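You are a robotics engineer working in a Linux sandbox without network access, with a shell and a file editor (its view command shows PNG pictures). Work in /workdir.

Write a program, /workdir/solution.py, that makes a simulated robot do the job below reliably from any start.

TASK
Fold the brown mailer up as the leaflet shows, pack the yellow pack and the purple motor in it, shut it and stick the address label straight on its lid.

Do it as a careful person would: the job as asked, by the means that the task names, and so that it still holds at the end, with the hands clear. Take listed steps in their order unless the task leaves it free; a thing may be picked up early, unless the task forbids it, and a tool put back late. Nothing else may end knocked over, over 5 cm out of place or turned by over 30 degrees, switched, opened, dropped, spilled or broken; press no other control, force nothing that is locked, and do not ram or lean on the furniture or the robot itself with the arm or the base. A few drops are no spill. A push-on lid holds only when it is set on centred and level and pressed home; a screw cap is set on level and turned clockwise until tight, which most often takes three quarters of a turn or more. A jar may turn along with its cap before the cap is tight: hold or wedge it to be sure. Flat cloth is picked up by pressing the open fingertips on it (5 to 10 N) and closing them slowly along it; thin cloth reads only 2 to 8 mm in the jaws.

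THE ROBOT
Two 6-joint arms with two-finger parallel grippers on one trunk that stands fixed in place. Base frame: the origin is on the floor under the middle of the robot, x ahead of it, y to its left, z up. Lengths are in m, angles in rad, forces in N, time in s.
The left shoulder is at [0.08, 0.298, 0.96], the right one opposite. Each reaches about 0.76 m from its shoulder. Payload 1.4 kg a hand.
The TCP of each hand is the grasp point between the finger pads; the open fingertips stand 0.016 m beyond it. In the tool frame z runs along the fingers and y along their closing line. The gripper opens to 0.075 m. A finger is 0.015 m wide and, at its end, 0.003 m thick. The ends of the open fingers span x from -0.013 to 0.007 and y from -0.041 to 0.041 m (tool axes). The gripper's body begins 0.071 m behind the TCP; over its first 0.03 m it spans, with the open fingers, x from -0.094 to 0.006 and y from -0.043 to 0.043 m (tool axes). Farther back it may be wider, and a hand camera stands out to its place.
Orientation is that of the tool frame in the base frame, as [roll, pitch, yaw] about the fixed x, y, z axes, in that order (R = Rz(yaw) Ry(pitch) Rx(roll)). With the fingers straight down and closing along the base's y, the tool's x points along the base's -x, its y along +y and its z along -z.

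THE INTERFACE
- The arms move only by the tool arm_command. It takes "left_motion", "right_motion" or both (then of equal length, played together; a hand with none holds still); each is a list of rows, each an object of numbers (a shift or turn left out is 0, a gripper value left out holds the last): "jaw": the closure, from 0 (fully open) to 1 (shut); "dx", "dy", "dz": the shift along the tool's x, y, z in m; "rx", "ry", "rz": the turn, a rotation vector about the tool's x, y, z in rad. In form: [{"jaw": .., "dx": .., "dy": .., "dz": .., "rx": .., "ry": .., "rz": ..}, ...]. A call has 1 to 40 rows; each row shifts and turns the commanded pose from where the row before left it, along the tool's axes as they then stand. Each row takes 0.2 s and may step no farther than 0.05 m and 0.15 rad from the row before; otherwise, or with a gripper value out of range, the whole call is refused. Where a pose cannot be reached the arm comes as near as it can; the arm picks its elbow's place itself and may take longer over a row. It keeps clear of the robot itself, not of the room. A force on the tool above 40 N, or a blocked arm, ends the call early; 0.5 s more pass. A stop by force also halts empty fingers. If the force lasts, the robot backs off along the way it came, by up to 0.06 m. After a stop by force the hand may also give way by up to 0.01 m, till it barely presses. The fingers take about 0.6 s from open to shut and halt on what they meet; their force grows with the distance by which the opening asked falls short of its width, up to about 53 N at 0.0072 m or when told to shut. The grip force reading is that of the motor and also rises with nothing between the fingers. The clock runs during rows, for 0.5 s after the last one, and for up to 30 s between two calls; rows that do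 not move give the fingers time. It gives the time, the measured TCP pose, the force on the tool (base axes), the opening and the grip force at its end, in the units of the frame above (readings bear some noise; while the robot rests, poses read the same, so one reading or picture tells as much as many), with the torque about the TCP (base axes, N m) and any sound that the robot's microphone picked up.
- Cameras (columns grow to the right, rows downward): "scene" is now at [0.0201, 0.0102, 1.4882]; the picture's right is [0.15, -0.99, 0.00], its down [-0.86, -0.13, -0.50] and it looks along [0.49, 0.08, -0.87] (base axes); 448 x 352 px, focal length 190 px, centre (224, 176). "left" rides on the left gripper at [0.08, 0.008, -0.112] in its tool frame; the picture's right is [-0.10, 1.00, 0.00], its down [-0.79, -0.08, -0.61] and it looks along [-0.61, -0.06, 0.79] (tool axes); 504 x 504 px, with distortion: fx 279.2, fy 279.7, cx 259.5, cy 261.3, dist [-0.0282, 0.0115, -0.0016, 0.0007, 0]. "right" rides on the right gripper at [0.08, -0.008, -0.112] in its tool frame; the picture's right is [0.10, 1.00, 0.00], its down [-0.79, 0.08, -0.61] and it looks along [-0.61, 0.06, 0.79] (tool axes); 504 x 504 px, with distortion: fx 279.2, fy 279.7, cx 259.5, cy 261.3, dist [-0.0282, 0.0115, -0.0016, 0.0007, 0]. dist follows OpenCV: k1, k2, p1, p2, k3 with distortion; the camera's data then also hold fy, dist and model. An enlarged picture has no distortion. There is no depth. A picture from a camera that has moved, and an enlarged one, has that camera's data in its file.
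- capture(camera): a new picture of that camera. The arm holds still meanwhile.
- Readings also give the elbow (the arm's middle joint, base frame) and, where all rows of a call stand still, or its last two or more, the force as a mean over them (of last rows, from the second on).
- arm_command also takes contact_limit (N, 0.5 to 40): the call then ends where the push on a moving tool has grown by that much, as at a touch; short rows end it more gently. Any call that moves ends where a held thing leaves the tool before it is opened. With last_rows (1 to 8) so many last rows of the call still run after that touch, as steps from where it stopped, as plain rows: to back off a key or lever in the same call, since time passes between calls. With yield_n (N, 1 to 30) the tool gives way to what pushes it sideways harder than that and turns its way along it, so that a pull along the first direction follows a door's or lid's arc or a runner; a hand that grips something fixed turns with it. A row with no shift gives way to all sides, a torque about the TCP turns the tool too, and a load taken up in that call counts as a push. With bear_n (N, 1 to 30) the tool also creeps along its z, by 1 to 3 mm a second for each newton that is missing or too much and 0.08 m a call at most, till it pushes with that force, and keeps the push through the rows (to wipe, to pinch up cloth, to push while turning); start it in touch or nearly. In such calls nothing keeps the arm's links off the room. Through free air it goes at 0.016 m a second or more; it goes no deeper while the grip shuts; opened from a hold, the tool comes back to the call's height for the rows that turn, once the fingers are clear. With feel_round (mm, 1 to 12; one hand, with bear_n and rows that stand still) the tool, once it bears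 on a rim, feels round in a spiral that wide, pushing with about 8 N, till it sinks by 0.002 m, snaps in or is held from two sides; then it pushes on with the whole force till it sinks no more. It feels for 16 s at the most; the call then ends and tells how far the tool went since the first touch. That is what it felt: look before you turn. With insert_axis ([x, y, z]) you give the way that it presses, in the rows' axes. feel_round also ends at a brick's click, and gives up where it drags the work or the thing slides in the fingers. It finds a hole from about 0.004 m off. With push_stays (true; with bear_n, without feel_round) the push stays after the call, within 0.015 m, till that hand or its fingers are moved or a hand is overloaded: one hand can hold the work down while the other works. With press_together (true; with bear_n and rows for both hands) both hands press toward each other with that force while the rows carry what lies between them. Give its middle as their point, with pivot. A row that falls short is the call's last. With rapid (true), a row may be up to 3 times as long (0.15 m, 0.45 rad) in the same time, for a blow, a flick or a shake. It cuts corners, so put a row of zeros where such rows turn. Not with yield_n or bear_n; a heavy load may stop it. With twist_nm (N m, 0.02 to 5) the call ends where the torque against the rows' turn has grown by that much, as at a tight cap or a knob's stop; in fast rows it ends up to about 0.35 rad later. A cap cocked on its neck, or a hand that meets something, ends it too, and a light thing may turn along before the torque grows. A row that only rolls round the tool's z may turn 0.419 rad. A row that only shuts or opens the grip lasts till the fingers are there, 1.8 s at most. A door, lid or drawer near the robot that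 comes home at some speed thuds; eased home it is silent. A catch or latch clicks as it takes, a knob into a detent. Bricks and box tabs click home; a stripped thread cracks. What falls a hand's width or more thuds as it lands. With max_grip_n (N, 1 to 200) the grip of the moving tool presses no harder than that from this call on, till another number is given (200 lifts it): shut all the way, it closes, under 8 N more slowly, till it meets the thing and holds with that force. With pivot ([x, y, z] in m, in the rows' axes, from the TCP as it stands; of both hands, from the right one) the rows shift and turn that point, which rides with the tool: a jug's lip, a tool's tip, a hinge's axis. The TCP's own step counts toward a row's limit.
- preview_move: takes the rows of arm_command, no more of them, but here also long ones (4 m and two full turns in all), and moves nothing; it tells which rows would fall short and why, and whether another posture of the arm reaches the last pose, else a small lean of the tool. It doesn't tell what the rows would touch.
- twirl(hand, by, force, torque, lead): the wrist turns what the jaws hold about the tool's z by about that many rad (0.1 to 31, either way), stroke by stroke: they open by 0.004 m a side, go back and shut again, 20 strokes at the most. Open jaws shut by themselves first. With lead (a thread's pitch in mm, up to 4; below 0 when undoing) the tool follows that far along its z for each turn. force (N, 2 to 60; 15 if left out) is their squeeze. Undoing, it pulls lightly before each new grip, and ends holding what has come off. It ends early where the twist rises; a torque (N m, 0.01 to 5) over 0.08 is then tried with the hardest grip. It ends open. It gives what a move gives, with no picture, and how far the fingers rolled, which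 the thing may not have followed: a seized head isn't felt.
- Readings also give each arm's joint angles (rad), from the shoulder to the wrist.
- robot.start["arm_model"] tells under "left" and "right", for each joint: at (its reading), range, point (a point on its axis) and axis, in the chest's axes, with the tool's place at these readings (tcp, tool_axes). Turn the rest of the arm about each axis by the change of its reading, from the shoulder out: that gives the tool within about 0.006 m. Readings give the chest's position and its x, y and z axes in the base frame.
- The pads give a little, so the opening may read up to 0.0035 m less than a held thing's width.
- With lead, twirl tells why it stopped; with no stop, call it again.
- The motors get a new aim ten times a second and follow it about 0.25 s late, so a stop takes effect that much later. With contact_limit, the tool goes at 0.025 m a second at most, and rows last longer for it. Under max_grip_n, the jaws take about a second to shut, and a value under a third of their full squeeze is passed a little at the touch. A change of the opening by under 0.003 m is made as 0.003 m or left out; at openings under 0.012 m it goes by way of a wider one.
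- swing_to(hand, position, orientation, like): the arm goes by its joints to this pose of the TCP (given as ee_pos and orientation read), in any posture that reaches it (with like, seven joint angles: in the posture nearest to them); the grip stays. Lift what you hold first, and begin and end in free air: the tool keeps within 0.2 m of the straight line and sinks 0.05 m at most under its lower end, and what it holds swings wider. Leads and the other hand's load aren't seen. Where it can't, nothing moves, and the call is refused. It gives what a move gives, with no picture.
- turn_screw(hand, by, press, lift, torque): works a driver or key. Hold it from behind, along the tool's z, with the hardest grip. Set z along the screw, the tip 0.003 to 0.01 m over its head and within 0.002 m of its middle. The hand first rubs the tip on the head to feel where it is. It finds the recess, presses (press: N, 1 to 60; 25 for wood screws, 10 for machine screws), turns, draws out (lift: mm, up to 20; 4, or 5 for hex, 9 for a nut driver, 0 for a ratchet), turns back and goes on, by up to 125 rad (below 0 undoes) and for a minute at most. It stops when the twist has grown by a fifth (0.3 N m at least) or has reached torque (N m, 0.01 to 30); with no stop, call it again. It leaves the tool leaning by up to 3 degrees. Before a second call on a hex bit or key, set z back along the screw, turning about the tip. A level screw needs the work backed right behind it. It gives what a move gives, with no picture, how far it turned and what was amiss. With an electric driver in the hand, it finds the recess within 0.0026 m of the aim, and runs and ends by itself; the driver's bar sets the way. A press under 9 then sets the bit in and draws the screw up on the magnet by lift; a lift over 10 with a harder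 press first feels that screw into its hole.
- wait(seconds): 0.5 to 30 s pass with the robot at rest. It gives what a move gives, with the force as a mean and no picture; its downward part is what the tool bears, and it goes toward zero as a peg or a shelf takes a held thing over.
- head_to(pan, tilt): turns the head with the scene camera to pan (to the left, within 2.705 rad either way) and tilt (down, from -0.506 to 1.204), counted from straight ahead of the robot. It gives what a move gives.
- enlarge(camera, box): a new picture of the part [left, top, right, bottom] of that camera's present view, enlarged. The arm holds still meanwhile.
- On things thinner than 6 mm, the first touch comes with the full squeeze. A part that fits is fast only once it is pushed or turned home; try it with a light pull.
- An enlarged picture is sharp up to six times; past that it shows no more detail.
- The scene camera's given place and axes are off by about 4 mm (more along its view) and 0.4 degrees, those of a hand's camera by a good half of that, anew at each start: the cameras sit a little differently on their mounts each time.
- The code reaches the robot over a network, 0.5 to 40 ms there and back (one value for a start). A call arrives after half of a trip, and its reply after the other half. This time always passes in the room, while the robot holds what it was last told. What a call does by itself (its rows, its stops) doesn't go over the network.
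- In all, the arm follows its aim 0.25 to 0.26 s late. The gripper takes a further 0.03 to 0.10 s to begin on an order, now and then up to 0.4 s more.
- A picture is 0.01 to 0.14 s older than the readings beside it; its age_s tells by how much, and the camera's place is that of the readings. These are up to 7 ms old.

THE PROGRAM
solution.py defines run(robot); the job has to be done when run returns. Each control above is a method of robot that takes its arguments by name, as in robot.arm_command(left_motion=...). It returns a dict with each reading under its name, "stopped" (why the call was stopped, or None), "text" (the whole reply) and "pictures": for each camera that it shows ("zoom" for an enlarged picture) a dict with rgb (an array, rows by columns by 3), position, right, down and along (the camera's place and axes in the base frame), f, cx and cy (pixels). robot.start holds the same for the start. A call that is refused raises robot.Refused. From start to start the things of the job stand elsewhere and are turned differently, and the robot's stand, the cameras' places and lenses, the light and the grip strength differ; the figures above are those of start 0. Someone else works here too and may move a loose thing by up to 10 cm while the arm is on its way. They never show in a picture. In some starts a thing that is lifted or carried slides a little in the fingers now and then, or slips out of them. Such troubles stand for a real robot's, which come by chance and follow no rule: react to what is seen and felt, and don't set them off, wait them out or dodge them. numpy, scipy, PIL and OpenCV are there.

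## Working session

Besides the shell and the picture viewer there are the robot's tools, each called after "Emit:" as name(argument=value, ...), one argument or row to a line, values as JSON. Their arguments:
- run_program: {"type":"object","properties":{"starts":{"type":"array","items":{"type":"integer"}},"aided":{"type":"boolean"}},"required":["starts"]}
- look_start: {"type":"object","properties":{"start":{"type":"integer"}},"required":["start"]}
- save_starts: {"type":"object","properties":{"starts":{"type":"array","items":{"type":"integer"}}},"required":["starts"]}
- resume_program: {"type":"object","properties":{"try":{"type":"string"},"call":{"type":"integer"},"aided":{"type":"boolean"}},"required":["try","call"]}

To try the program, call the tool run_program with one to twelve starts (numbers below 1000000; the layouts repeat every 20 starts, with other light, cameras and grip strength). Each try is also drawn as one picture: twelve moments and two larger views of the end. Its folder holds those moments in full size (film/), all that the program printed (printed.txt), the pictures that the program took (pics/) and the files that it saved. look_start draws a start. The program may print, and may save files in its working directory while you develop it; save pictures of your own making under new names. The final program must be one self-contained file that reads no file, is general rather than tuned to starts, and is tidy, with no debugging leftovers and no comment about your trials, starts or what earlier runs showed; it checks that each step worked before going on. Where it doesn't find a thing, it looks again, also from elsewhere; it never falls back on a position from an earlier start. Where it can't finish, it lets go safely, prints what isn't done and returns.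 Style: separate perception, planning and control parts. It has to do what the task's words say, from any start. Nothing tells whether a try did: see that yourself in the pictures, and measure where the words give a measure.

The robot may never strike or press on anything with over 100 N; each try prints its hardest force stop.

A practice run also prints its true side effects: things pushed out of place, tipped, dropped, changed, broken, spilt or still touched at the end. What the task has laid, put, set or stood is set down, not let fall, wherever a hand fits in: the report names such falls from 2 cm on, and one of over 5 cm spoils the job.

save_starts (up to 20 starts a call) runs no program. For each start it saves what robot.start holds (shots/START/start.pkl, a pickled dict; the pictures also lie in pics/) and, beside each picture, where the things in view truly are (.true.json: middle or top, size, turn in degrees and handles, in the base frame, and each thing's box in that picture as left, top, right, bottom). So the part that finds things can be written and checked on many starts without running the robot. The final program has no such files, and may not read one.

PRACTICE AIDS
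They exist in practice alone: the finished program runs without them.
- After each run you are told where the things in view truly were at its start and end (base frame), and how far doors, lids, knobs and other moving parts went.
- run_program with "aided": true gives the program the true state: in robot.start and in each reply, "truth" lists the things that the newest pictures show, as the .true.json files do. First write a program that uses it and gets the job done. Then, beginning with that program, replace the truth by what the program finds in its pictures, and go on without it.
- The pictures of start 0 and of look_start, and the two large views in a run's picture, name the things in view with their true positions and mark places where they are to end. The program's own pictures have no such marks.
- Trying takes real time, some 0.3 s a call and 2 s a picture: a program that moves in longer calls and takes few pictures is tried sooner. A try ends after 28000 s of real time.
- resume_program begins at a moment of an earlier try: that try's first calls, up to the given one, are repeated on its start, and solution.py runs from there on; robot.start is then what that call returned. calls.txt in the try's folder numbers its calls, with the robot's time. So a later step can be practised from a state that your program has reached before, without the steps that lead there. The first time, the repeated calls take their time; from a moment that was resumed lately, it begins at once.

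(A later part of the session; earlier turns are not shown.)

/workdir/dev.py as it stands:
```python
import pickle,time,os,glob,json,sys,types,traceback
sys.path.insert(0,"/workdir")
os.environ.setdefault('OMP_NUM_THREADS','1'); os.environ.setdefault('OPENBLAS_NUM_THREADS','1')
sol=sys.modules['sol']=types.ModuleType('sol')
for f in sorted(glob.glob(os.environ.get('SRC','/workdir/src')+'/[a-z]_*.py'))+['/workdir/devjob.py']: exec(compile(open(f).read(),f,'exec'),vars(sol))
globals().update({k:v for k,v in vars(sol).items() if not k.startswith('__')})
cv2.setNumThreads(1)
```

```bash
cd /workdir && cat src/j_job.py
```

```text
# ======================================================================================
# The job as a whole
# ======================================================================================
BENCH_HEIGHT = 0.75        # only a first guess: the size of the blank in the picture gives the true one
WITHIN_REACH = block((0.17, -0.55, BENCH_HEIGHT), (0.85, 0.62, BENCH_HEIGHT))
HEAD_TURNS = ((0.0, 1.05), (0.35, 0.95), (-0.3, 0.95))
MOST_ATTEMPTS = 5


class Job(Steps):
    """Looks, does the first step that is not yet done, and looks again."""

    def __init__(self, robot):
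        self.arms = {hand: Arm(robot.start, hand) for hand in HANDS}
        self.hands = Hands(robot, self.arms)
        self.eyes = Eyes(self.hands)
        self.scene = Scene(pose([0.4, 0, BENCH_HEIGHT]), {}, {}, BENCH_HEIGHT)
        self.attempt, self.attempts, self.relocations, self.hints = 0, Counter(), Counter(), {}
        self.done, self.script, self.label, self.label_grip = set(), None, None, {}

    # ---- getting ready ---------------------------------------------------------------
    def aside(self, hand):
        return Way(pose([0.26, 0.56 if hand == "left" else -0.48, BENCH_HEIGHT + 0.21], DOWN), 0 if self.label_grip else 0.02)

    def clear_view(self):
        away = {hand: self.aside(hand) for hand in HANDS if np.linalg.norm((self.hands.pose(hand) - self.aside(hand).T)[:3, 3]) > 0.05}
        if away:
            self.hands.travel(away, self.scene)
        for hand in HANDS:
            self.hands.make_sure(hand)

    def prepare(self):
        """Finds everything and calibrates the hands on the blank, which has to lie still meanwhile."""
        calibrated = set()
        for pan, tilt in HEAD_TURNS:
            try:
                self.clear_view()
                if not calibrated:
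                    self.survey()
                for hand in 2 * HANDS:
                    if hand not in calibrated and self.calibrate(hand) & self.lay_still():
                        calibrated.add(hand)
                if len(calibrated) == 2:
                    return
            except Trouble as trouble:
                self.noticed(trouble)
                self.eyes.turn_head(pan, tilt)
        raise Trouble("the flat mailer was not found")

    def lay_still(self):
        """Whether the flat blank still lies where it was found."""
        before = self.scene
        self.look()
        box = self.scene.laid_flat().box
        still = np.abs(apply(box, EDGE_POINT) - apply(before.box, EDGE_POINT)).max() < 0.003
        self.scene = self.scene.but(before.box if still else box, **before.angles)
        return still

    def survey(self):
        """Finds the board and the flat blank, which also shows how the head's camera is tilted."""
        self.eyes.board = None
        self.eyes.board = find_board(self.eyes.zoom(WITHIN_REACH, 0), BENCH_HEIGHT)
        if self.eyes.board is None:
            raise Trouble("the board is not in sight")
        overview = self.eyes.zoom(self.eyes.board, 0.03)
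        box = mailer_at(centred(overview, varied(state_of(self.scene), ["yaw"], np.arange(0, 360, 6)), BENCH_HEIGHT)[None], BENCH_HEIGHT)[0][0]
        view = self.eyes.zoom(apply(box, EDGE_POINT), 0.04)
        box = box @ twist(fit_blank(view, lambda x: box @ twist(x), np.array([0.015, 0.015, 0.01, 0.015, 0.015, 0.06]), 24))
        floor = box[2, 3]
        level = pose(box[:3, 3], rot(Z * yaw_of(box)))
        self.eyes.mount = self.eyes.mount @ inv(view.T) @ level @ inv(box) @ view.T
        overview.T = level @ inv(box) @ overview.T
        self.eyes.board = find_board(overview, floor)
        self.scene = Scene(level, {}, {}, floor, self.eyes.board)
        for name in SIZES:
            self.find(name, overview)

    def calibrate(self, hand):
        """Shows the blank to a hand's camera from several postures, to learn where that hand truly is."""
        arm, taken, sights = self.arms[hand], [], []

        def sighted(q, view, camera, reach):
            tool = arm.true_pose(q) @ arm.mount
            view.T = tool @ camera
            with suppress(Trouble):
                x = fit_blank(view, lambda x: tool @ inv(twist(x)) @ inv(tool) @ self.scene.box, np.repeat([0.02, 0.07], 3), reach)
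                return [(q, tool @ twist(x))]
            return []

        for q in viewpoints(arm, self.scene, self.hands.limb(other_than(hand)), *self.eyes.from_hand(hand)):
            with suppress(NoRoom):
                self.hands.travel({hand: Way(arm.true_pose(q))}, self.scene)
                self.hands.wait(0.5)
                taken.append((arm.solve(self.hands.pose_as_read(hand)), *self.eyes.from_hand(hand)))
                sights += sighted(*taken[-1], 16 if len(sights) > 1 else 48)
                if sights:
                    arm.calibrate(*zip(*sights))
        sights = [sight for shot in taken for sight in sighted(*shot, 16)]
        return len(sights) >= 5 and arm.calibrate(*zip(*sights)) < 0.003

    # ---- looking ---------------------------------------------------------------------
    def doubts(self, worked):
        """How far each part of the mailer's state may well differ from what is expected after work on these folds."""
        doubt = {**dict.fromkeys(FOLDS, 4.0), "x": 0.01, "y": 0.01, "yaw": 5, "lid": 0.5, "tuck": 1.0}
        doubt["tip"] = 0.3 if "back" in self.done else 15
        if "L" in self.done and "R" in self.done:
            doubt.update({name: 0.3 for name in FOLDS if "ear" in name}, front=1, back=1, lid=2, tuck=4)
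        return {**doubt, **dict.fromkeys(worked, 20.0)}

    def view_mailer(self):
        P = np.vstack(list(self.scene.points.values()))
        return self.eyes.zoom(np.vstack([P, P.mean(0) + 0.15 * (X + Y), P.mean(0) - 0.15 * (X + Y)]), 0.05)

    def look(self, worked=(), or_else=()):
        """Brings the scene up to date, starting from what is expected or else from these scenes."""
        self.clear_view()
        for _ in range(2):
            before, view = self.scene, self.view_mailer()
            seen = max((follow_mailer(view, scene, self.doubts(worked)) for scene in (before, *or_else)), key=lambda found: found[1])[0]
            self.scene = before.with_mailer_moved(seen.box @ inv(before.box)).but(**seen.angles)
            if np.linalg.norm((seen.box - before.box)[:2, 3]) < 0.04:
                break
        outside = [name for name in SIZES if not (self.scene.holds(name) and (self.scene.angles["lid"] > 30 or self.find(name, view)))]
        overview = self.eyes.zoom(self.scene.board, 0.03)
        for name in outside:
            self.find(name, overview)
        if self.scene.angles["lid"] > 60:
            lid = apply(self.scene.panel("lid"), PANEL_CORNERS["lid"])
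            self.label = find_label(view, lid[:, 2].mean() + CARD / 2, lid, False)

    def find(self, name, view):
        if name == "feeder":
            T = None if "label" in self.done else find_label(view, self.scene.floor - CARD / 2 - FEEDER_BODY[:, 2].min(), self.scene.board)
            T = T if T is None else T @ inv(LABEL_ON_FEEDER)
        else:
            T = find_item(view, name, self.scene)
        if T is not None:
            self.scene = self.scene.placed(name, T)
        return T is not None

    def find_closely(self, name):
        """Looks at a thing from near by; where it does not show, from other places too."""
        for turn in (None, *HEAD_TURNS):
            if name in self.scene.blocks and self.find(name, self.eyes.zoom(self.scene.blocks[name][0][None, :3, 3], 0.09)):
                return
            if turn:
                self.eyes.turn_head(*turn)
            self.find(name, self.eyes.zoom(self.scene.board, 0.1))
        raise Trouble(f"the {name} is not in sight")

    def check_unmoved(self):
        """With the hands near: the board must not show where the mailer should be."""
        view = self.view_mailer()
        inside = (cv2.erode(np.uint8(mailer_mask(view, self.scene)), np.ones((11, 11))) > 0) & ~view.hidden
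        self.bare = (view.green & inside).sum() / (inside.sum() + 1000)
        if self.bare > 0.04:
            raise Postponed("the mailer has been moved")

    def confirm(self, hand, name, T):
        """Just before the grip: the hand's camera must show the thing where it is expected."""
        view, size = self.eyes.from_hand(hand)[0], SIZES[name]
        corners, colour = {"pack": (block(-size / 2, size / 2), view.yellow), "motor": (MOTOR_BODY, view.purple),
                           "feeder": (apply(LABEL_ON_FEEDER, LABEL), view.white)}[name]
        expected = paint(colour.shape, [view.pixels(apply(T, corners))]) * ~view.hidden
        patches = blobs(colour & (cv2.dilate(expected, np.ones((25, 25))) > 0), 20)
        shown = paint(colour.shape, [np.vstack(patches)] if patches else [])
        self.bare = 1 - (shown * expected).sum() / (expected.sum() + 1)
        if self.bare > 0.35 + 0.1 * self.attempt:
            raise Postponed(f"the {name} has been moved")

    # ---- what comes next -------------------------------------------------------------
    def rolled(self, tag):
        return sum(self.scene.angles[part + tag] for part in SIDE_PARTS) > 235 and self.scene.angles["outer" + tag] > 80

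    def astray(self, name):
        """Whether an item in the mailer lies so far from its place that the other one or the lid's flaps may not fit in."""
        u, v, _ = apply(inv(self.scene.box), self.scene.blocks[name][0][:3, 3])
        low, high = ITEMS[name]["span"]
        return max(low - u, u - high, SIZES[name][0] / 2 - 0.046 - v) > 0.002 * self.attempts["nudge", (name,)] ** 3

    def next_fold(self):
        """The next step on the walls, its arguments and the folds that it works on; None when they stand."""
        angles, open_sides = self.scene.angles, [tag for tag in "LR" if not self.rolled(tag)]
        self.done -= {*open_sides, *["seated" + tag for tag in open_sides]}
        if len(open_sides) == 2:
            if angles["back"] > 84.5 - 2.5 * self.attempts["crease again"]:
                self.done.add("back")
            if angles["front"] < 33 or angles["back"] < 27:
                return self.begin, (), ("front", "back")
            if angles["front"] < (50 if "back" in self.done and self.attempts["crease_front", ()] else 70):
                return self.crease_front, (), ("front", "front_earL", "front_earR")
            if "back" not in self.done:
                return self.crease_back, (), ("back", "back_earL", "back_earR")
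        for wall in ("back", "front"):
            for tag in open_sides:
                if angles[wall + "_ear" + tag] < (80 if self.attempts["fold_ear", (wall, tag)] < 2 and angles["outer" + tag] < 20 else 72):
                    if wall == "back" and len(open_sides) == 2 and angles["back"] > 78 + 3 * self.attempts["set_back_wall", (68,)] ** 2:
                        return self.set_back_wall, (68,), ("back",)
                    return self.fold_ear, (wall, tag), (wall + "_ear" + tag, "back", "front")
        for tag in sorted("LR", key=lambda tag: (tag in open_sides, angles["wing" + tag] > 6)):
            if len(open_sides) == 2 and abs(angles["back"] - 88) > 2 + self.attempts["set_back_wall", (87,)] ** 2:
                return self.set_back_wall, (87,), ("back",)
            if tag in open_sides and angles["wing" + tag] > 6 + 5 * int(self.attempts["flatten_wing", (tag,)]) ** 2:
                return self.flatten_wing, (tag,), ("wing" + tag, "back")
            loose = tag not in self.done and self.done >= {"seatedL", "seatedR"} and self.attempts["roll_side", (tag,)] < 3
            if tag in open_sides or loose:
                return self.roll_side, (tag,), [part + tag for part in SIDE_PARTS]
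            if "seated" + tag not in self.done and self.attempts["seat_side", (tag,)] < 3:
                return self.seat_side, (tag,), ()

    def next_step(self):
        angles = self.scene.angles
        if angles["lid"] < 84:
            if self.next_fold():
                return self.next_fold()
            for name in ITEMS:
                if not self.scene.holds(name):
                    return self.pack, (name,), ()
                if angles["lid"] < 30 and self.astray(name):
                    return self.nudge, (name,), ()
            for tag in "LR":
                if angles["wing" + tag] < 88:
                    return self.fold_wing, (tag,), ("wing" + tag,)
            if angles["tuck"] < 40:
                return self.fold_tuck, (), ("tuck",)
            return self.shut_lid, (), ("lid", "tuck")
        if self.label is None:
            return self.stick_label, (), ()
        if "smoothed" not in self.done:
            return self.smooth_label, (), ()

    def begin(self):
        """Raises the front wall; if it lies out of reach, the blank is turned first."""
        try:
            self.raise_front()
        except NoRoom:
            self.turn_blank()
            raise Postponed

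    def work(self):
        while self.next_step():
            step, arguments, worked = self.next_step()
            key = step.__name__, arguments
            self.attempt, self.script, undone = int(self.attempts[key]), None, [self.scene]
            self.starting(key)
            if self.attempt >= MOST_ATTEMPTS:
                raise Trouble("the step " + key[0].replace("_", " ") + " fails again and again")
            try:
                step(*arguments)
                self.attempts[key], undone = self.attempts[key] + 1, []
            except Trouble as trouble:
                self.noticed(trouble)
                self.attempts[key] += 0.25 if isinstance(trouble, Postponed) else 1
                worked = [*worked, *(name for name in FOLDS if name in str(trouble).split())]
                self.let_go()
            try:
                self.look(worked, undone if self.script else ())
            except Trouble as trouble:
                self.noticed(trouble)
                self.let_go()
                self.look(FOLDS)

    def let_go(self):
        """Eases off, opens the jaws and draws the hands back, the one that holds the mailer last."""
        for hand in sorted(HANDS, key=lambda hand: self.script is None or hand != self.script.hand):
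            here = Way(self.hands.pose(hand), 0 if self.label_grip else min(self.hands.opening(hand) + 0.025, FULL_OPENING))
            near = self.scene.room(self.hands.limb(hand), tips_may_touch=False)[0] < 0.012 or here.T[2, 3] < self.scene.floor + 0.04
            for w in (here, here.backed(0.04).moved(0.005 * Z), here.backed(0.08).moved(0.02 * Z))[:3 if near else 1]:
                with suppress(Trouble):
                    self.hands.go(hand, w, step=0.012)
            with suppress(Trouble):
                self.hands.go(hand, self.hands.way[hand], max_grip_n=200)


def run(robot):
    job = Job(robot)
    try:
        job.prepare()
        job.work()
    except Trouble as trouble:
        job.let_go()
        print("Not done:", trouble)
```

```bash
cd /workdir && cat src/d_see.py
```

```text
# ======================================================================================
# Perception: pictures
# ======================================================================================
BOARD_COLOUR = np.float32([74, 103, 88])


def balanced(rgb):
    """A picture without its camera's colour cast and exposure, as far as the green board in it tells them."""
    r, g, b = cv2.split(rgb)
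    board = rgb[(r * b < 0.7 * g * g) & (r < 0.86 * g) & (g > 30)]
    return rgb * (BOARD_COLOUR / np.median(board, 0)) if len(board) > 1500 else rgb


class View:
    """A picture, the pose of its camera, and maps of what its pixels look like."""

    def __init__(self, picture):
        turn = np.column_stack([picture[axis] for axis in ("right", "down", "along")])
        self.T = pose(picture["position"], Rotation.from_matrix(turn).as_matrix())
        self.focal = np.array([picture["f"], picture.get("fy", picture["f"])])
        self.centre, self.distortion = np.array([picture["cx"], picture["cy"]]) - 0.5, picture.get("dist")
        raw = cv2.GaussianBlur(picture["rgb"].astype(np.float32), (0, 0), 0.6)
        self.rgb, self.size = balanced(raw), np.array(raw.shape[1::-1])
        r, g, b = cv2.split(self.rgb)
        self.light = np.log(cv2.morphologyEx(r, cv2.MORPH_OPEN, np.ones((3, 3))) + 15)
        total = r + g + b + 30
        self.yellow = cv2.morphologyEx(np.uint8((1.5 * g - b - 0.5 * r > 0.11 * total) & (r > g)), cv2.MORPH_OPEN, np.ones((3, 3))) > 0
        self.purple = (0.8 * r + 0.2 * b - g > 0.022 * total) & (b - g > 0.05 * total)
        self.white = (np.minimum(r, b) > 0.8 * self.rgb.max(-1)) & (g > 1.35 * BOARD_COLOUR[1]) | (raw.min(-1) > 245)
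        self.card = np.clip(8 * (2 * r - g - b) / total, -1, 1) * ~(self.yellow | self.purple)      # -1 on the board
        self.green = (self.card < -0.8) & (g > 1.04 * b)

    def pixels(self, P):
        P = apply(inv(self.T), P)
        x, y = np.moveaxis(P[..., :2] / np.maximum(P[..., 2:], 0.01), -1, 0)
        if self.distortion is not None:
            k1, k2, p1, p2, _ = self.distortion
            r = np.minimum(x * x + y * y, 4)
            gain = 1 + k1 * r + k2 * r * r + 2 * (p1 * y + p2 * x)
            x, y = x * gain + p2 * r, y * gain + p1 * r
        return np.stack([x, y], -1) * self.focal + self.centre

    def shows(self, pixels, margin=3):
        return ((pixels > margin) & (pixels < self.size - 1 - margin)).all(-1)

    def on_level(self, pixels, z):
        """Where the rays of these pixels meet a level plane."""
        ray = turned(self.T[:3, :3], vec(*np.moveaxis((pixels - self.centre) / self.focal, -1, 0), 1))
        return self.T[:3, 3] + ray * (z - self.T[2, 3]) / ray[..., 2:]


def paint(shape, polygons):
    """An image in which convex polygons are filled with their numbers, from one on."""
    image = np.zeros(shape, np.uint8)
    for number, corners in enumerate(polygons, 1):
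        cv2.fillConvexPoly(image, cv2.convexHull(np.int32(corners * 8)), number, cv2.LINE_8, 3)
    return image


def sample(image, pixels):
    flat = np.float32(pixels).reshape(-1, pixels.shape[-2], 2)
    return cv2.remap(image, flat, None, cv2.INTER_LINEAR, borderMode=cv2.BORDER_REPLICATE).reshape(pixels.shape[:-1])


# ======================================================================================
# Perception: the mailer's pose and fold angles
# ======================================================================================
FOLDS = list(HINGES)[1:]


def edge_samples(gap=0.008):
    """Points along the panels' edges: their panel, place and outward way, and whether the card is cut or creased there."""
    found = []
    for k, name in enumerate(HINGES):
        outline = OUTLINES[name]
        for a, b in zip(outline, np.roll(outline, -1, 0)):
            count, out = int(np.linalg.norm(b - a) / gap), unit([b[1] - a[1], a[0] - b[0]])
            for p in a + np.outer((np.arange(count) + 0.5) / max(count, 1), b - a):
                cut = all(beyond(OUTLINES[other], p) > 0.001 for other in HINGES if other != name)
                found.append((k, [*p, 0], [*out * np.sign(out @ (p - outline.mean(0))), 0], cut))
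    return map(np.array, zip(*found))


EDGE_PANEL, EDGE_POINT, EDGE_OUT, EDGE_CUT = edge_samples()
PANEL_CORNERS = {name: np.c_[outline, np.zeros(len(outline))] for name, outline in OUTLINES.items()}


class Outline:
    """How a view would show the mailer, for a stack of poses and of fold angles."""

    def __init__(self, view, box, angles):
        self.view, poses = view, {"base": box}
        for name, angle in zip(FOLDS, angles.T):
            poses[name] = poses[HINGES[name][0]] @ fold(name, angle)
        self.poses = list(poses.values())

    def _carried(self, shift):
        P = EDGE_POINT + shift
        return np.concatenate([apply(T, P[EDGE_PANEL == k]) for k, T in enumerate(self.poses)], 1)

    def trace(self):
        """Of each edge point: its pixel, the outward way there, half the width of the card's rim, and whether it shows."""
        view, P = self.view, self._carried(0)
        self.middle = view.pixels(P)
        along, out, up = (view.pixels(self._carried(shift * CARD / 2)) - self.middle for shift in (np.cross(Z, EDGE_OUT), EDGE_OUT, Z))
        across = along[..., ::-1] * (1, -1) / (np.linalg.norm(along, axis=-1, keepdims=True) + 1e-9)
        self.out = across * np.sign(dot(across, out))[..., None]
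        self.length, self.shown = np.linalg.norm(along, axis=-1) * 0.016 / CARD, view.shows(self.middle)
        near = np.zeros(P.shape[:2])
        for k, (name, T) in enumerate(zip(HINGES, self.poses)):
            into = inv(T)
            eye, Q = apply(into, view.T[:3, 3])[:, None], apply(into, P)
            near[:, EDGE_PANEL == k] = np.sign(eye[..., 2])
            behind = np.nonzero((Q[..., 2] * np.sign(eye[..., 2]) < -0.001) & self.shown)
            eye, Q = eye[behind[0], 0], Q[behind]
            self.shown[behind] = beyond(OUTLINES[name], Q + (eye - Q) * Q[:, 2:] / (Q - eye)[:, 2:]) > 0.001
        self.face = near * dot(up, self.out)
        return self

    def evidence(self, offset=0.0):
        """How much the picture looks like the card's edge at an offset from each point: against the board, and at all."""
        def fall(image, at, span):
            ends = [sample(image, self.middle + (offset + at + step)[..., None] * self.out) for step in (-span, span)]
            return ends[0] - ends[1], np.minimum(ends[0], -ends[1])

        view, rim = self.view, np.abs(self.face)
        on_board = np.clip(2 * fall(view.card, rim, 3)[1], 0, 1) * np.maximum(fall(view.card, rim, 1.2)[0], 0) / 2
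        down, up = fall(view.light, self.face, 1.2)[0], -fall(view.light, rim, 1.2)[0]
        step = np.maximum(np.maximum(down, 0) + np.maximum(up, 0) - 0.04, 0)
        return on_board * self.shown, step / (step + 0.2) * self.shown

    def covered(self):
        """For each candidate: the card that it covers, less the board, and how well its panels part light from shade."""
        view, found = self.view, []
        corners = [apply(T, PANEL_CORNERS[name]) for name, T in zip(HINGES, self.poses)]
        depth = np.array([np.linalg.norm(P.mean(1) - view.T[:3, 3], axis=1) for P in corners]).T
        card, light = (cv2.resize(image, None, fx=0.5, fy=0.5, interpolation=cv2.INTER_AREA) for image in (view.card, view.light))
        on_card = np.flatnonzero(card > 0.5)
        light = light.take(on_card) - light.take(on_card).mean()
        for polygons, order in zip(zip(*[view.pixels(P) / 2 - 0.25 for P in corners]), np.argsort(-depth)):
            drawn = paint(card.shape, [polygons[k] for k in order])
            panel = drawn.take(on_card)
            found.append(cv2.mean(card, drawn)[0] * cv2.countNonZero(drawn) + 0.5 * (np.bincount(panel, light) ** 2 / (np.bincount(panel) + 20)).sum())
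        return 4 * np.array(found)

    def score(self):
        """Adds the edges that each candidate meets; those that fall on one another count as one."""
        on_board, at_all = self.trace().evidence()
        weight, crowd = self.length * self.shown * np.where(EDGE_CUT, 1, 0.3), []
        for cells, w in zip(np.int32(np.clip(self.middle, 0, self.view.size - 1) / 2), weight):
            image = np.zeros(self.view.size // 2, np.float32)
            np.add.at(image, tuple(cells.T), w.astype(np.float32))
            crowd.append(cv2.GaussianBlur(image, (7, 7), 1.5)[tuple(cells.T)] * 1.8)
        return self.covered() + 4 * dot(weight / np.maximum(crowd, 1), 0.5 * on_board + at_all - 0.35 * EDGE_CUT)


def fit_edges(view, placed, spread, reaches):
    """Values, each about as small as its spread, at which the edges of the placed mailer meet those in the picture.

    Also gives how far, in pixels, each edge point that shows against the board is left off."""
    x, steps = np.zeros(len(spread)), np.vstack([0 * spread, np.diag(spread * 1e-3)])
    for reach in reaches:
        outline, offsets = Outline(view, *placed(x[None])).trace(), np.arange(-reach, reach + 0.1, 0.5)[:, None]
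        on_board, at_all = outline.evidence(offsets)
        strength = on_board + 0.5 * at_all * EDGE_CUT * (reach < 6)
        peak = np.clip((strength * np.exp(-0.7 * (offsets / reach) ** 2)).argmax(0), 1, len(offsets) - 2)
        every = np.arange(len(peak))
        a, b, c = (strength[peak + k, every] for k in (-1, 0, 1))
        off = offsets[peak, 0] + 0.25 * (c - a) / (2 * b - a - c + 1e-6) * (b >= np.maximum(a, c))
        trust = np.where((b > 0.2) & (b >= np.maximum(a, c)), b * b, 0)
        moved = view.pixels(Outline(view, *placed(x + steps))._carried(0))
        slope, change = dot(moved[1:] - moved[0], outline.out).T * 1e3, np.zeros(len(x))
        for scale in (1, 0.5, 0.25, 0.25):
            weight = trust / (1 + ((off - slope @ change) / (scale * reach)) ** 2) / (0.6 * reach) ** 2
            change = np.linalg.solve(slope.T * weight @ slope + np.eye(len(x)), slope.T * weight @ off - x / spread)
        x = x + change * spread
    return x, np.where((on_board[peak, every] > 0.3) & (trust > 0), off - slope @ change, np.nan)


# The mailer's state: the place of its back crease (x, y), its yaw, how far its base is tipped, and its fold angles.
STATE = ["x", "y", "yaw", "tip"] + FOLDS
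SIDE_PARTS = ("outer", "top", "inner")
TIPPINGS = [(tip, back) for back in range(0, 61, 3) for tip in (0, back)]      # it lies on its base or on its lid
SIDE_SHAPES = [(0, 0, 0), (25, 0, 5), (45, 10, 10), (48, 35, 20), (51, 52, 62), (70, 60, 70), (90, 70, 108), (90, 90, 90)]


def state_of(scene):
    tip = np.degrees(np.arcsin(-scene.box[2, 1]))
    return np.r_[apply(scene.box, BACK_CREASE)[:2], np.degrees(yaw_of(scene.box)), tip, [scene.angles[name] for name in FOLDS]]


def mailer_at(states, floor):
    x, y, yaw, tip = states.T[:4]
    return pose(vec(x, y, floor), rot(vec(0, 0, rad(yaw))) @ rot(vec(-rad(tip), 0, 0))) @ pose(-BACK_CREASE), states[:, 4:]


def mailer_mask(view, scene, names=HINGES):
    return paint(view.card.shape, [view.pixels(apply(scene.panel(name), PANEL_CORNERS[name])) for name in names]) > 0


def varied(state, names, values):
    """The state as it is, and with each of these values for the named parts."""
    states = np.tile(state, (len(values) + 1, 1))
    states[1:, [STATE.index(name) for name in names]] = np.reshape(values, (len(values), -1))
    return states


def centred(view, states, floor):
    """The best of these states of the mailer, once each has its middle on that of the card in the picture."""
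    def middle(image):
        return view.on_level(np.vstack([np.argwhere(image[::3, ::3])[:, ::-1] * 3, view.size / 2]), floor)[:, :2].mean(0)

    if (view.card > 0.8).sum() < 1000:
        raise Trouble("the mailer is not in sight")
    for _ in range(2):
        poses = Outline(view, *mailer_at(states, floor)).poses
        shapes = zip(*[view.pixels(apply(T, PANEL_CORNERS[name])) for name, T in zip(HINGES, poses)])
        states[:, :2] += middle(view.card > 0.8) - np.array([middle(paint(view.card.shape, shape)) for shape in shapes])
    return states[np.argmax(Outline(view, *mailer_at(states, floor)).covered())]


def fit_blank(view, placed, spread, reach):
    """As fit_edges for the flat blank, which has to show well."""
    x, off = fit_edges(view, lambda x: (placed(x), np.zeros((len(x), len(FOLDS)))), spread, np.r_[np.geomspace(reach, 2, 7).round(), 2])
    if np.isfinite(off).sum() < 45 or np.nanmedian(np.abs(off)) > 0.4:
        raise Trouble("the flat mailer does not show well")
    return x


def follow_mailer(view, scene, doubt):
    """The scene as the picture shows it, and how well it does. The doubt tells, for each part of the state, how far
    from the given scene it may well be."""
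    expected, doubt = state_of(scene), np.array([doubt[name] for name in STATE])
    loose = [name for name, d in zip(STATE, doubt) if d > 2]

    def merit(states, score=Outline.score):
        return score(Outline(view, *mailer_at(states, scene.floor))) - 150 * np.log1p(((states - expected) / doubt) ** 2).sum(1)

    def best(state, names, values, score=Outline.score):
        states = varied(state, names, values)
        return states[np.argmax(merit(states, score))]

    def placed(state, size):
        for k in 2 * (0, 1, 2):
            state = best(state, [STATE[k]], state[k] + np.arange(-7, 8) * size * (0.02, 0.02, 7)[k], Outline.covered)
        return state

    def folded(state):
        if "tip" in loose:
            state = best(state, ("tip", "back"), TIPPINGS)
        for name in sorted(set(loose) & set(FOLDS), key=STATE.index):
            if "outer" in name:
                state = best(state, [part + name[-1] for part in SIDE_PARTS], SIDE_SHAPES)
            near = state[STATE.index(name)] + np.arange(-20, 21, 4)
            state = best(state, [name], near if name[:-1] in SIDE_PARTS else np.arange(-40 if "ear" in name else -20, 125, 3 if name in ("back", "lid") else 5))
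        return state

    def refined(state, reaches=(5, 3, 2)):
        spread = np.minimum(doubt, np.r_[0.005, 0.005, 3, 3, [4] * len(FOLDS)])
        return state + fit_edges(view, lambda x: mailer_at(state + x, scene.floor), spread, reaches)[0]

    choices = [varied(expected, ["yaw"], expected[2] + np.arange(-40, 41, 10)), varied(expected, ("tip", "back"), TIPPINGS)]
    moved = [centred(view, states, scene.floor) for states in choices[:1 + ("tip" in loose)]]
    found = [refined(state) for state in (expected, folded(expected), *[placed(state, 0.2) for state in (expected, *moved)])]
    state = found[np.argmax(merit(np.array(found)))]
    for _ in range(2):
        state = folded(state)
        found += [refined(state), refined(placed(state, 0.15))]
        state = found[-2 + np.argmax(merit(np.array(found[-2:])))]
    states = refined(found[np.argmax(merit(np.array(found)))], (3, 2))[None]
    box, angles = mailer_at(states, scene.floor)
    return scene.but(box[0], **dict(zip(FOLDS, angles[0]))), merit(states)[0]


# ======================================================================================
# Perception: the board, the goods and the label
# ======================================================================================
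def block(low, high):
    return np.array(np.meshgrid(*zip(low, high))).reshape(3, -1).T


SIZES = {"pack": np.array([0.056, 0.04, 0.026]), "motor": np.array([0.072, 0.066, 0.036]), "feeder": np.array([0.12, 0.142, 0.076])}
MOTOR_BODY = np.array([(0.023 * cos(a) - 0.013, 0.023 * sin(a), z) for a in range(0, 360, 20) for z in (-0.018, 0.002)])
MOTOR_PLUG = block((0.01, -0.013, -0.012), (0.028, 0.013, 0))
LABEL = block((-0.03, -0.04, 0), (0.03, 0.04, 0))
LABEL_ON_FEEDER = pose([0, -0.031, 0.037])
FEEDER_BODY = block((-0.06, -0.016, -0.075), (0.06, 0.102, 0))


def blobs(mask, least):
    """The pixels of each patch of a mask that is large enough, the largest first."""
    _, numbers, stats, _ = cv2.connectedComponentsWithStats(np.uint8(mask))
    return [np.argwhere(numbers == k)[:, ::-1] for k in np.argsort(-stats[:, 4]) if k and stats[k, 4] >= least]


def closed(mask, size):
    return cv2.morphologyEx(np.uint8(mask), cv2.MORPH_CLOSE, cv2.getStructuringElement(cv2.MORPH_ELLIPSE, (int(size) | 1,) * 2)) > 0


def find_board(view, z):
    """The corners of the green board, or None."""
    found = blobs(cv2.morphologyEx(np.uint8(view.green), cv2.MORPH_OPEN, np.ones((5, 5))), 2000)
    if not found:
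        return None
    P = view.on_level(np.vstack([pixels for pixels in found if len(pixels) > 0.2 * len(found[0])]), z)
    return np.c_[cv2.boxPoints(cv2.minAreaRect(np.float32(P[:, :2]))), [z] * 4]


def fit_shape(view, parts, middle, yaws):
    """The level pose at which the parts of a thing, each corners and a map of the pixels that speak for them, fit best,
    and how well (up to 1). The search starts with the first part at this middle."""
    def poses(values):
        return pose(vec(*values.T[:2], middle[2]), rot(vec(0, 0, rad(values[:, 2])))) @ pose(-parts[0][0].mean(0))

    def tally(T):
        masks = [(paint(image.shape, [view.pixels(apply(T, corners))]), image) for corners, image in parts]
        return np.sum([np.array([cv2.mean(image, mask)[0], 1]) * cv2.countNonZero(mask) for mask, image in masks], 0)

    def best(values):
        score = np.array([tally(T)[0] for T in poses(values)])
        return values[np.argmax(score)]

    found = best(np.array([(*middle[:2], yaw) for yaw in yaws]))
    for step in np.vstack([np.diag([0.002, 0.002, 5]) * size for size in (1, 0.5, 0.25, 0.15)]):
        found = best(found + np.outer([0, -1, 1, -2, 2, -3, 3], step))
    T = poses(found[None])[0]
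    score, area = tally(T)
    return T, score / max(area, 1)


def find_item(view, name, scene):
    """The pose of the pack or the motor on the board or in the mailer, or None."""
    per_metre = view.focal[0] / (view.T[2, 3] - scene.floor)
    colour = (view.yellow if name == "pack" else view.purple) & view.bench & ~view.hidden
    pixels = np.argwhere(colour)[:, ::-1]
    _, _, _, densest = cv2.minMaxLoc(cv2.blur(np.float32(colour), (int(0.04 * per_metre),) * 2))
    places = view.on_level(np.vstack([densest, pixels]), scene.floor)
    pixels = pixels[np.linalg.norm(places[1:] - places[0], axis=1) < 0.06]
    if len(pixels) < ((0.02 if name == "pack" else 0.009) * per_metre) ** 2:
        return None
    corners = block(-SIZES[name] / 2, SIZES[name] / 2) if name == "pack" else MOTOR_BODY
    middle = view.on_level((pixels.min(0) + pixels.max(0)) / 2, scene.floor + (SIZES[name][2] - CARD) / 2 + corners[:, 2].mean())
    middle = middle + CARD * Z * (scene.off_mailer(middle[None])[0] < 0)
    before = [part for part, T in scene.raised.items() if apply(inv(T), middle)[2] * apply(inv(T), view.T[:3, 3])[2] < 0]
    against = np.float32(np.abs(view.card) > 0.7) * ~mailer_mask(view, scene, before)
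    body = paint(colour.shape, [pixels]) > 0
    parts = [(corners, np.where(body, 1, -against))]
    if name == "motor":
        middle = apply(fit_shape(view, parts, middle, [0])[0], corners.mean(0))
        parts.append((MOTOR_PLUG, np.where(view.white & ~body, 1, -against)))
    T, fit = fit_shape(view, parts, middle, range(0, 360, 10))
    return T if fit > 0.3 else None


def find_label(view, z, over, on_feeder=True):
    """The pose of the label, which lies at this height over an area, or None."""
    per_metre = view.focal[0] / (view.T[2, 3] - z)
    white = closed(view.white, 0.012 * per_metre)
    parts = [(LABEL, np.float32(2 * white - 1))]
    if on_feeder:
        parts.append((FEEDER_BODY, np.float32(np.where(view.green, -0.3, 0.3) * ~white)))
    middles = [view.on_level(pixels.mean(0), z) for pixels in blobs(white, (0.035 * per_metre) ** 2)]
    found = [fit_shape(view, parts, middle, range(0, 360, 15)) for middle in middles if beyond(over[:, :2], middle) < 0.02]
    T, fit = max(found, key=lambda pair: pair[1], default=(None, 0))
    return T if fit > 0.2 else None
```

```bash
cd /workdir && cat solution.py; cat sx.sh; cat st.sh; cat ov.sh; cat devjob.py
```

```text
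exec(open('/workdir/dev.py').read())
Job.stop=staticmethod(lambda j,key: j.attempt>=4 or j.hands.reading['t']>2300)
_next=Job.next_step
def bend_wing(s,tag): s.fold_wing(tag,top=45 if tag=='R' else 75); s.done.add('bent')
def mislay(s,name):
    old=ITEMS[name]['span']; ITEMS[name]['span']=old+(0.012 if name=='pack' else -0.013)
    try: s.nudge(name)
    finally: ITEMS[name]['span']=old; s.done.add('mis'+name)
Job.bend_wing=bend_wing; Job.mislay=mislay
def next_step(s):
    n=_next(s); k=Job.kind
    if n and k in(0,1) and n[0].__name__=='set_back_wall' and n[1]==(87,) and 'bent' not in s.done and s.attempts['bend_wing',('LR'[k],)]<1: return s.bend_wing,('LR'[k],),('wing'+'LR'[k],'back')
    if n and k in(2,3) and n[0].__name__=='fold_wing':
        for name in ITEMS:
            if 'mis'+name not in s.done: return s.mislay,(name,),()
    return n
Job.next_step=next_step
def run(robot):
    Job.kind=int(robot.start['left_ee_pos'][0]*1e4)%6; log('kind',Job.kind)
    if Job.kind%2: Job.trace=('fold_ear',)
    dev_run(robot)
#!/bin/bash
# like st.sh, without the side walls' and ears' angles
W=500 ./st.sh "$@" | sed -E 's/ (fe|be|outer|top|inner)[LR]=(8[5-9]|9[0-3])\b//g; s/ front=(8[89]|9[01]) back=(8[89]|9[01])//; s/ feeder.*//; s/hold_(u|skew|flip)=[^ ]+ //g' | cut -c1-${C:-170}
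#!/bin/bash
# st.sh RUN PATTERN starts... : the log's steps that match
r=$1; p=$2; shift; shift
for n in "$@"; do echo "== $n"; awk -v p="STEP $p" '/^STEP/{on=($0 ~ "^"p)} on' runs/${r}_start$n/log.txt | sed -E 's/ \| pack .*//; s/([a-z_]+)=(-?[0-9]+\.[0-9]{3})[0-9]+/\1=\2/g; s/^ +/ /; s/, /,/g' | cut -c1-${W:-190}; done
#!/bin/bash
# overview: steps and troubles on one line per start
r=$1; shift
for n in "$@"; do echo -n "== $n: "; awk '/^STEP/{s=$2; for(i=3;$i!="try";i++) s=s $i; gsub(/fold_|crease_|_side|set_|_wall|_label|_lid/,"",s); gsub(/earback/,"be",s); gsub(/earfront/,"fe",s); printf " %s",s; if($(i+1)>0) printf "#%s@%s",$(i+1),$(i+3)} /TROUBLE/{$1=""; if($2=="Postponed" && NF==2) printf "~"; else {$2=""; printf "[%s]",substr($0,3,38)}} /^(DONE|STOP|GAVE|EXC)/{printf " => %s",$0} END{print ""}' runs/${r}_start$n/log.txt; done
import pickle,time,os,glob,json,sys,traceback
np.set_printoptions(precision=4,suppress=True,linewidth=200)
deg=np.degrees
def cached_arms(n):
    st=pickle.load(open(f'/workdir/shots/{n}/start.pkl','rb')); A={h:Arm(st,h) for h in HANDS}
    return st,A
def from_truth(truth,S=None):
    S=Scene(np.eye(4),{},{},0.7505) if S is None else S.but()
    for t in truth or []:
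        nm=t['name']
        if nm=='brown mailer': S.box=pose([t['centre'][0],t['centre'][1],0.7505],rot(Z*rad(t['yaw']))); S.tilt=t['tilt']; S.z=t['centre'][2]; S.box=pose(t['centre'],S.box[:3,:3]@rot(-X*rad(t['tilt']))) if t['tilt']>1 else S.box
        elif nm in('yellow pack','purple motor'): S.blocks[nm.split()[1]]=(pose(t['centre'],rot(Z*rad(t['yaw']))),np.array(t['size']))
        elif nm=='address label' and 'feeder' not in S.blocks: S.blocks['feeder']=(pose([t['centre'][0]+0.031,t['centre'][1],0.787],rot(-Z*np.pi/2)),SIZES['feeder'])
        elif 'now' in t and nm.startswith('brown mailer'):
            w=nm.split()[2:]; sd={'left':'L','right':'R'}.get(w[0],''); n=' '.join(w[1:] if sd else w)
            S.angles[{'front wall':'front','back wall':'back','tuck flap':'tuck','outer wall':'outer','wall top':'top','inner wall':'inner','lid wing':'wing'}.get(n,n).replace(' ','_')+sd]=t['now']
    T={t['name'][13:]:t for t in truth or [] if 'pivot' in t and t['name'].startswith('brown mailer')}; B=inv(S.box)
    def axis_angle(part):
        for sd,sg in (('left',1),('right',-1)):
            if sd+' '+part in T: a=sg*B[:3,:3]@T[sd+' '+part]['axis']; return a
    a=axis_angle('back ear')
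    if 'back wall' not in T and a is not None: S.angles['back']=deg(np.arctan2(a[2],a[1]))
    a=axis_angle('front ear')
    if 'front wall' not in T and a is not None: S.angles['front']=deg(np.arctan2(-a[2],a[1]))
    a=axis_angle('lid wing')
    if 'lid' not in T and a is not None: S.angles['lid']=(deg(np.arctan2(a[2],a[1]))-S.angles['back']+90)%360-90
    for sd,sg in (('left',-1),('right',1)):
        tag=sd[0].upper()
        if sd+' outer wall' not in T and sd+' wall top' in T: p=apply(B,T[sd+' wall top']['pivot']); S.angles['outer'+tag]=deg(np.arctan2(p[2],sg*p[0]-0.083))
    return S
def true_state(truth):
    """state vector with nan for what the truth leaves out"""
    S=from_truth(truth,Scene(np.eye(4)*np.nan,dict.fromkeys(HINGES,np.nan),{},0.7505))
    w=[t for t in truth if 'lid wing' in t['name']]
    if w and np.isnan(S.angles['back']):
        B=inv(S.box); a=B[:3,:3]@w[0]['axis']*(1 if 'left' in w[0]['name'] else -1); p=apply(B,w[0]['pivot'])-BACK_CREASE-0.0497*unit(a); tot=deg(np.arctan2(a[2],a[1]))%360
        b=deg(np.arctan2(p[2],p[1])); tot-=360*(tot>300)
        if abs(b-tot)<4: p=apply(B,w[0]['pivot'])-BACK_CREASE; b=tot=deg(np.arctan2(p[2],p[1]))
        S.angles.update(back=b,lid=tot-b)
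    return state_of(S)
def start_scene(n):
    S=None
    for f in glob.glob(f'/workdir/shots/{n}/pics/*.true.json'):
        d=json.load(open(f)); S=from_truth(d if isinstance(d,list) else d.get('things',d),S)
    f=S.blocks['feeder'][0][:3,3]; S.board=np.array([f[0]-0.031+0.072,f[1]+0.315,.7505])+np.array([[-.21,-.43,0],[.21,-.43,0],[.21,.43,0],[-.21,.43,0]])
    return S
def fmt(d): return ' '.join('%s=%.3g'%kv for kv in d.items())
def log(*a):
    if 'DRY' in os.environ: print(*a)
    else:
        with open('log.txt','a') as f: print(*a,file=f)
_Hands=Hands
class Hands(_Hands):
    n=0; truth=None; unsure=set()
    def call(s,c,**a):
        r=_Hands.call(s,c,**a); s.n+=1; s.truth=r.get('truth',s.truth)
        odd=[l for l in r['text'].split('\n') if l and not l.startswith(('t:','left_','right_','chest','head','truth','stops so far','left joints allow','right joints allow'))]
        if odd and c in('arm_command','wait'): log('   TEXT',s.n,c,str(odd)[:250])
        if c in('enlarge','capture') and 'DRY' not in os.environ:
            p=dict(next(iter(r['pictures'].values()))); p['rgb']=cv2.imencode('.png',p['rgb'])[1]
            pickle.dump((p,{k:v for k,v in s.reading.items() if k not in('pictures','truth')},s.truth,a),open('p_%03d.pkl'%s.n,'wb'))
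        return r
    def __getstate__(s): return {**{k:v for k,v in vars(s).items() if k!='robot'},'reading':{k:v for k,v in s.reading.items() if k!='pictures'}}
def load_pic(f):
    p,reading,truth,a=pickle.load(open(f,'rb')); p['rgb']=cv2.imdecode(p['rgb'],1); return p,reading,truth,a
Eyes.__getstate__=lambda s:{**vars(s),'whole':slim(s.whole)}
def slim(v):
    w=View.__new__(View); vars(w).update({k:x for k,x in vars(v).items() if np.size(x)<100}); return w
_route=route
def route(*a,**k):
    t=time.process_time(); r=_route(*a,**k)
    if time.process_time()-t>1 or r is None: log('   route',a[0].hand,r and len(r),'%.1fs'%(time.process_time()-t))
    return r
def short(n): return n.replace('front_ear','fe').replace('back_ear','be')
def brief(x,t=None):
    o=['%.0f %.0f %.1f'%(x[0]*1e3,x[1]*1e3,x[2])]
    for k in range(3,len(STATE)):
        bad=t is not None and abs(x[k]-t[k])>(2.5 if STATE[k] in('back','front','lid') else 6)
        if abs(x[k])>4 or bad: o.append('%s=%.0f'%(short(STATE[k]),x[k])+('(!%.0f)'%t[k] if bad else ''))
    return ' '.join(o)
class Stop(BaseException): pass
_Job=Job
class Job(_Job):
    stop=staticmethod(lambda j,key:False); film=(); label_grip={}; W=np.eye(4); key=('',()); cpu=0
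    def chosen(s,what,p,elsewhere):
        log('  plan',what,p.hand,fmt(p.values),'room %.0f cost %.0f'%(p.room*1e3,p.cost*1e3),'%.0fs'%(time.process_time()-s.cpu),'ELSEWHERE '+brief(state_of(s.scene.but(p.move@s.scene.box)))[:16] if elsewhere else ''); s.cpu=time.process_time(); return p
    def noticed(s,t): log('  TROUBLE',type(t).__name__,t)
    def starting(s,key):
        s.key=key; s.cpu=time.process_time(); log('STEP',key[0],*key[1],'try',s.attempt,'call',s.hands.n,'t=%.0f'%s.hands.reading['t'])
        pickle.dump(s,open('mark_%03d_%.2f.pkl'%(s.hands.n,s.hands.reading['t']),'wb'))
        if Job.stop(s,key): raise Stop
    trace=()
    def perform(s,script):
        if s.key[0] in Job.trace:
            for st in script.stages[1:]:
                if st.step and st.pause is None and st.weighed and not st.free: st.pause=0
        _Job.perform(s,script)
    def truly(s):
        return true_state(s.hands.truth) if s.hands.truth else None
    def note(s,stage):
        h=s.hands; k=next((k for k,x in enumerate(s.script.stages) if x is stage),stage)
        if s.key[0] in Job.film: s.view_mailer()
        t=s.truly()
        log('    ',k,'c%d'%h.n,*['%s o%.0f e%s F%s'%(a[0],h.opening(a)*1e3,np.int32((h.miss(a)*1e3).round()).tolist(),np.int32(np.round(h.reading[a+'_wrist_force'])).tolist()) for a in s.script.ways],'|',brief(t) if t is not None else '')
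    def things(s):
        S=from_truth(s.hands.truth); o=[]
        for n,(T,_) in s.scene.blocks.items():
            B=inv(s.scene.box) if s.scene.holds(n) else np.eye(4); o.append('%s%s %.0f %.0f %.0f'%(n,'IN'*int(s.scene.holds(n)),*(B@T)[:2,3]*1e3,deg(yaw_of(B@T))))
            if n in S.blocks: e=(s.W@T-S.blocks[n][0])[:2,3]*1e3; o.append('(%.0f %.0f %.0f)'%(*e,(deg(yaw_of(s.W@T@inv(S.blocks[n][0])))+90)%(180 if n=='pack' else 360)-90))
        return ' '.join(o)
    def survey(s):
        _Job.survey(s)
        if s.hands.truth: s.W=from_truth(s.hands.truth).box@inv(s.scene.box)
    def calibrate(s,hand):
        ok=_Job.calibrate(s,hand); x=s.arms[hand].errors; log('cal',hand,ok,deg(x[:6]).round(1),(x[6:9]*1e3).round(),(x[12:15]*1e3).round()); return ok
    def view_mailer(s):
        v=_Job.view_mailer(s); s.seen=s.truly(); s.pic=s.hands.n; return v
    def look(s,worked=(),or_else=()):
        if 'DRY' not in os.environ: s.clear_view(); pickle.dump((s.scene,s.doubts(worked),*or_else),open('before_%03d.pkl'%(s.hands.n+1),'wb'))
        _Job.look(s,worked,or_else); t=s.seen; x=state_of(s.scene); e='' if t is None else (state_of(s.scene.but(s.W@s.scene.box))-t)[:3]*[1e3,1e3,1]
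        log('  look p%d'%s.pic,brief(x,t),'ERR %s'%e.round() if len(e) and abs(e).max()>2.5 else '','|',s.things())
        if s.label is not None: L=inv(s.scene.box)@s.label; log('  label',(L[:3,3]*1e3).round(),'%.1f'%deg(yaw_of(L)))
    def find_closely(s,name): _Job.find_closely(s,name); log('  close p%d'%s.hands.n,s.things())
    def check_unmoved(s):
        try: _Job.check_unmoved(s)
        finally:
            if s.bare>.005: log('  bare %.3f p%d'%(s.bare,s.hands.n))
    def confirm(s,*a):
        try: _Job.confirm(s,*a)
        finally: log('  confirm %.2f p%d'%(s.bare,s.hands.n))
    def __getstate__(s): return {**vars(s),'script':None}
Scene.__getstate__=lambda s:{k:v for k,v in vars(s).items() if k in('box','angles','blocks','floor','board')}
def dev_run(robot,first=None):
    j=None
    try:
        if robot.start['t']>0:
            js=[pickle.load(open(f,'rb')) for f in sorted(glob.glob('/workdir/runs/0[7-9][0-9]_*/mark_*.pkl')+glob.glob('/workdir/runs/1*/mark_*.pkl'),reverse=True) if -0.01<robot.start['t']-float(f.split('_')[-1][:-4])<12 and f>'/workdir/runs/076']
            j=min(js,key=lambda j:round(sum(np.abs(np.array(j.hands.reading[h+'_ee_pos'])-robot.start[h+'_ee_pos']).sum() for h in HANDS),3)); j.hands.robot=robot
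            if first: first(j)
        else: j=Job(robot); j.prepare()
        j.work(); end='DONE'
    except Stop: end='STOP'
    except Trouble as e: end='GAVE UP %s'%e
    except Exception: log(traceback.format_exc()); end='EXC'
    log(end,j.key,'t=%.0f cpu=%.0f'%(j.hands.reading['t'],time.process_time())); print(end,j.key)
```

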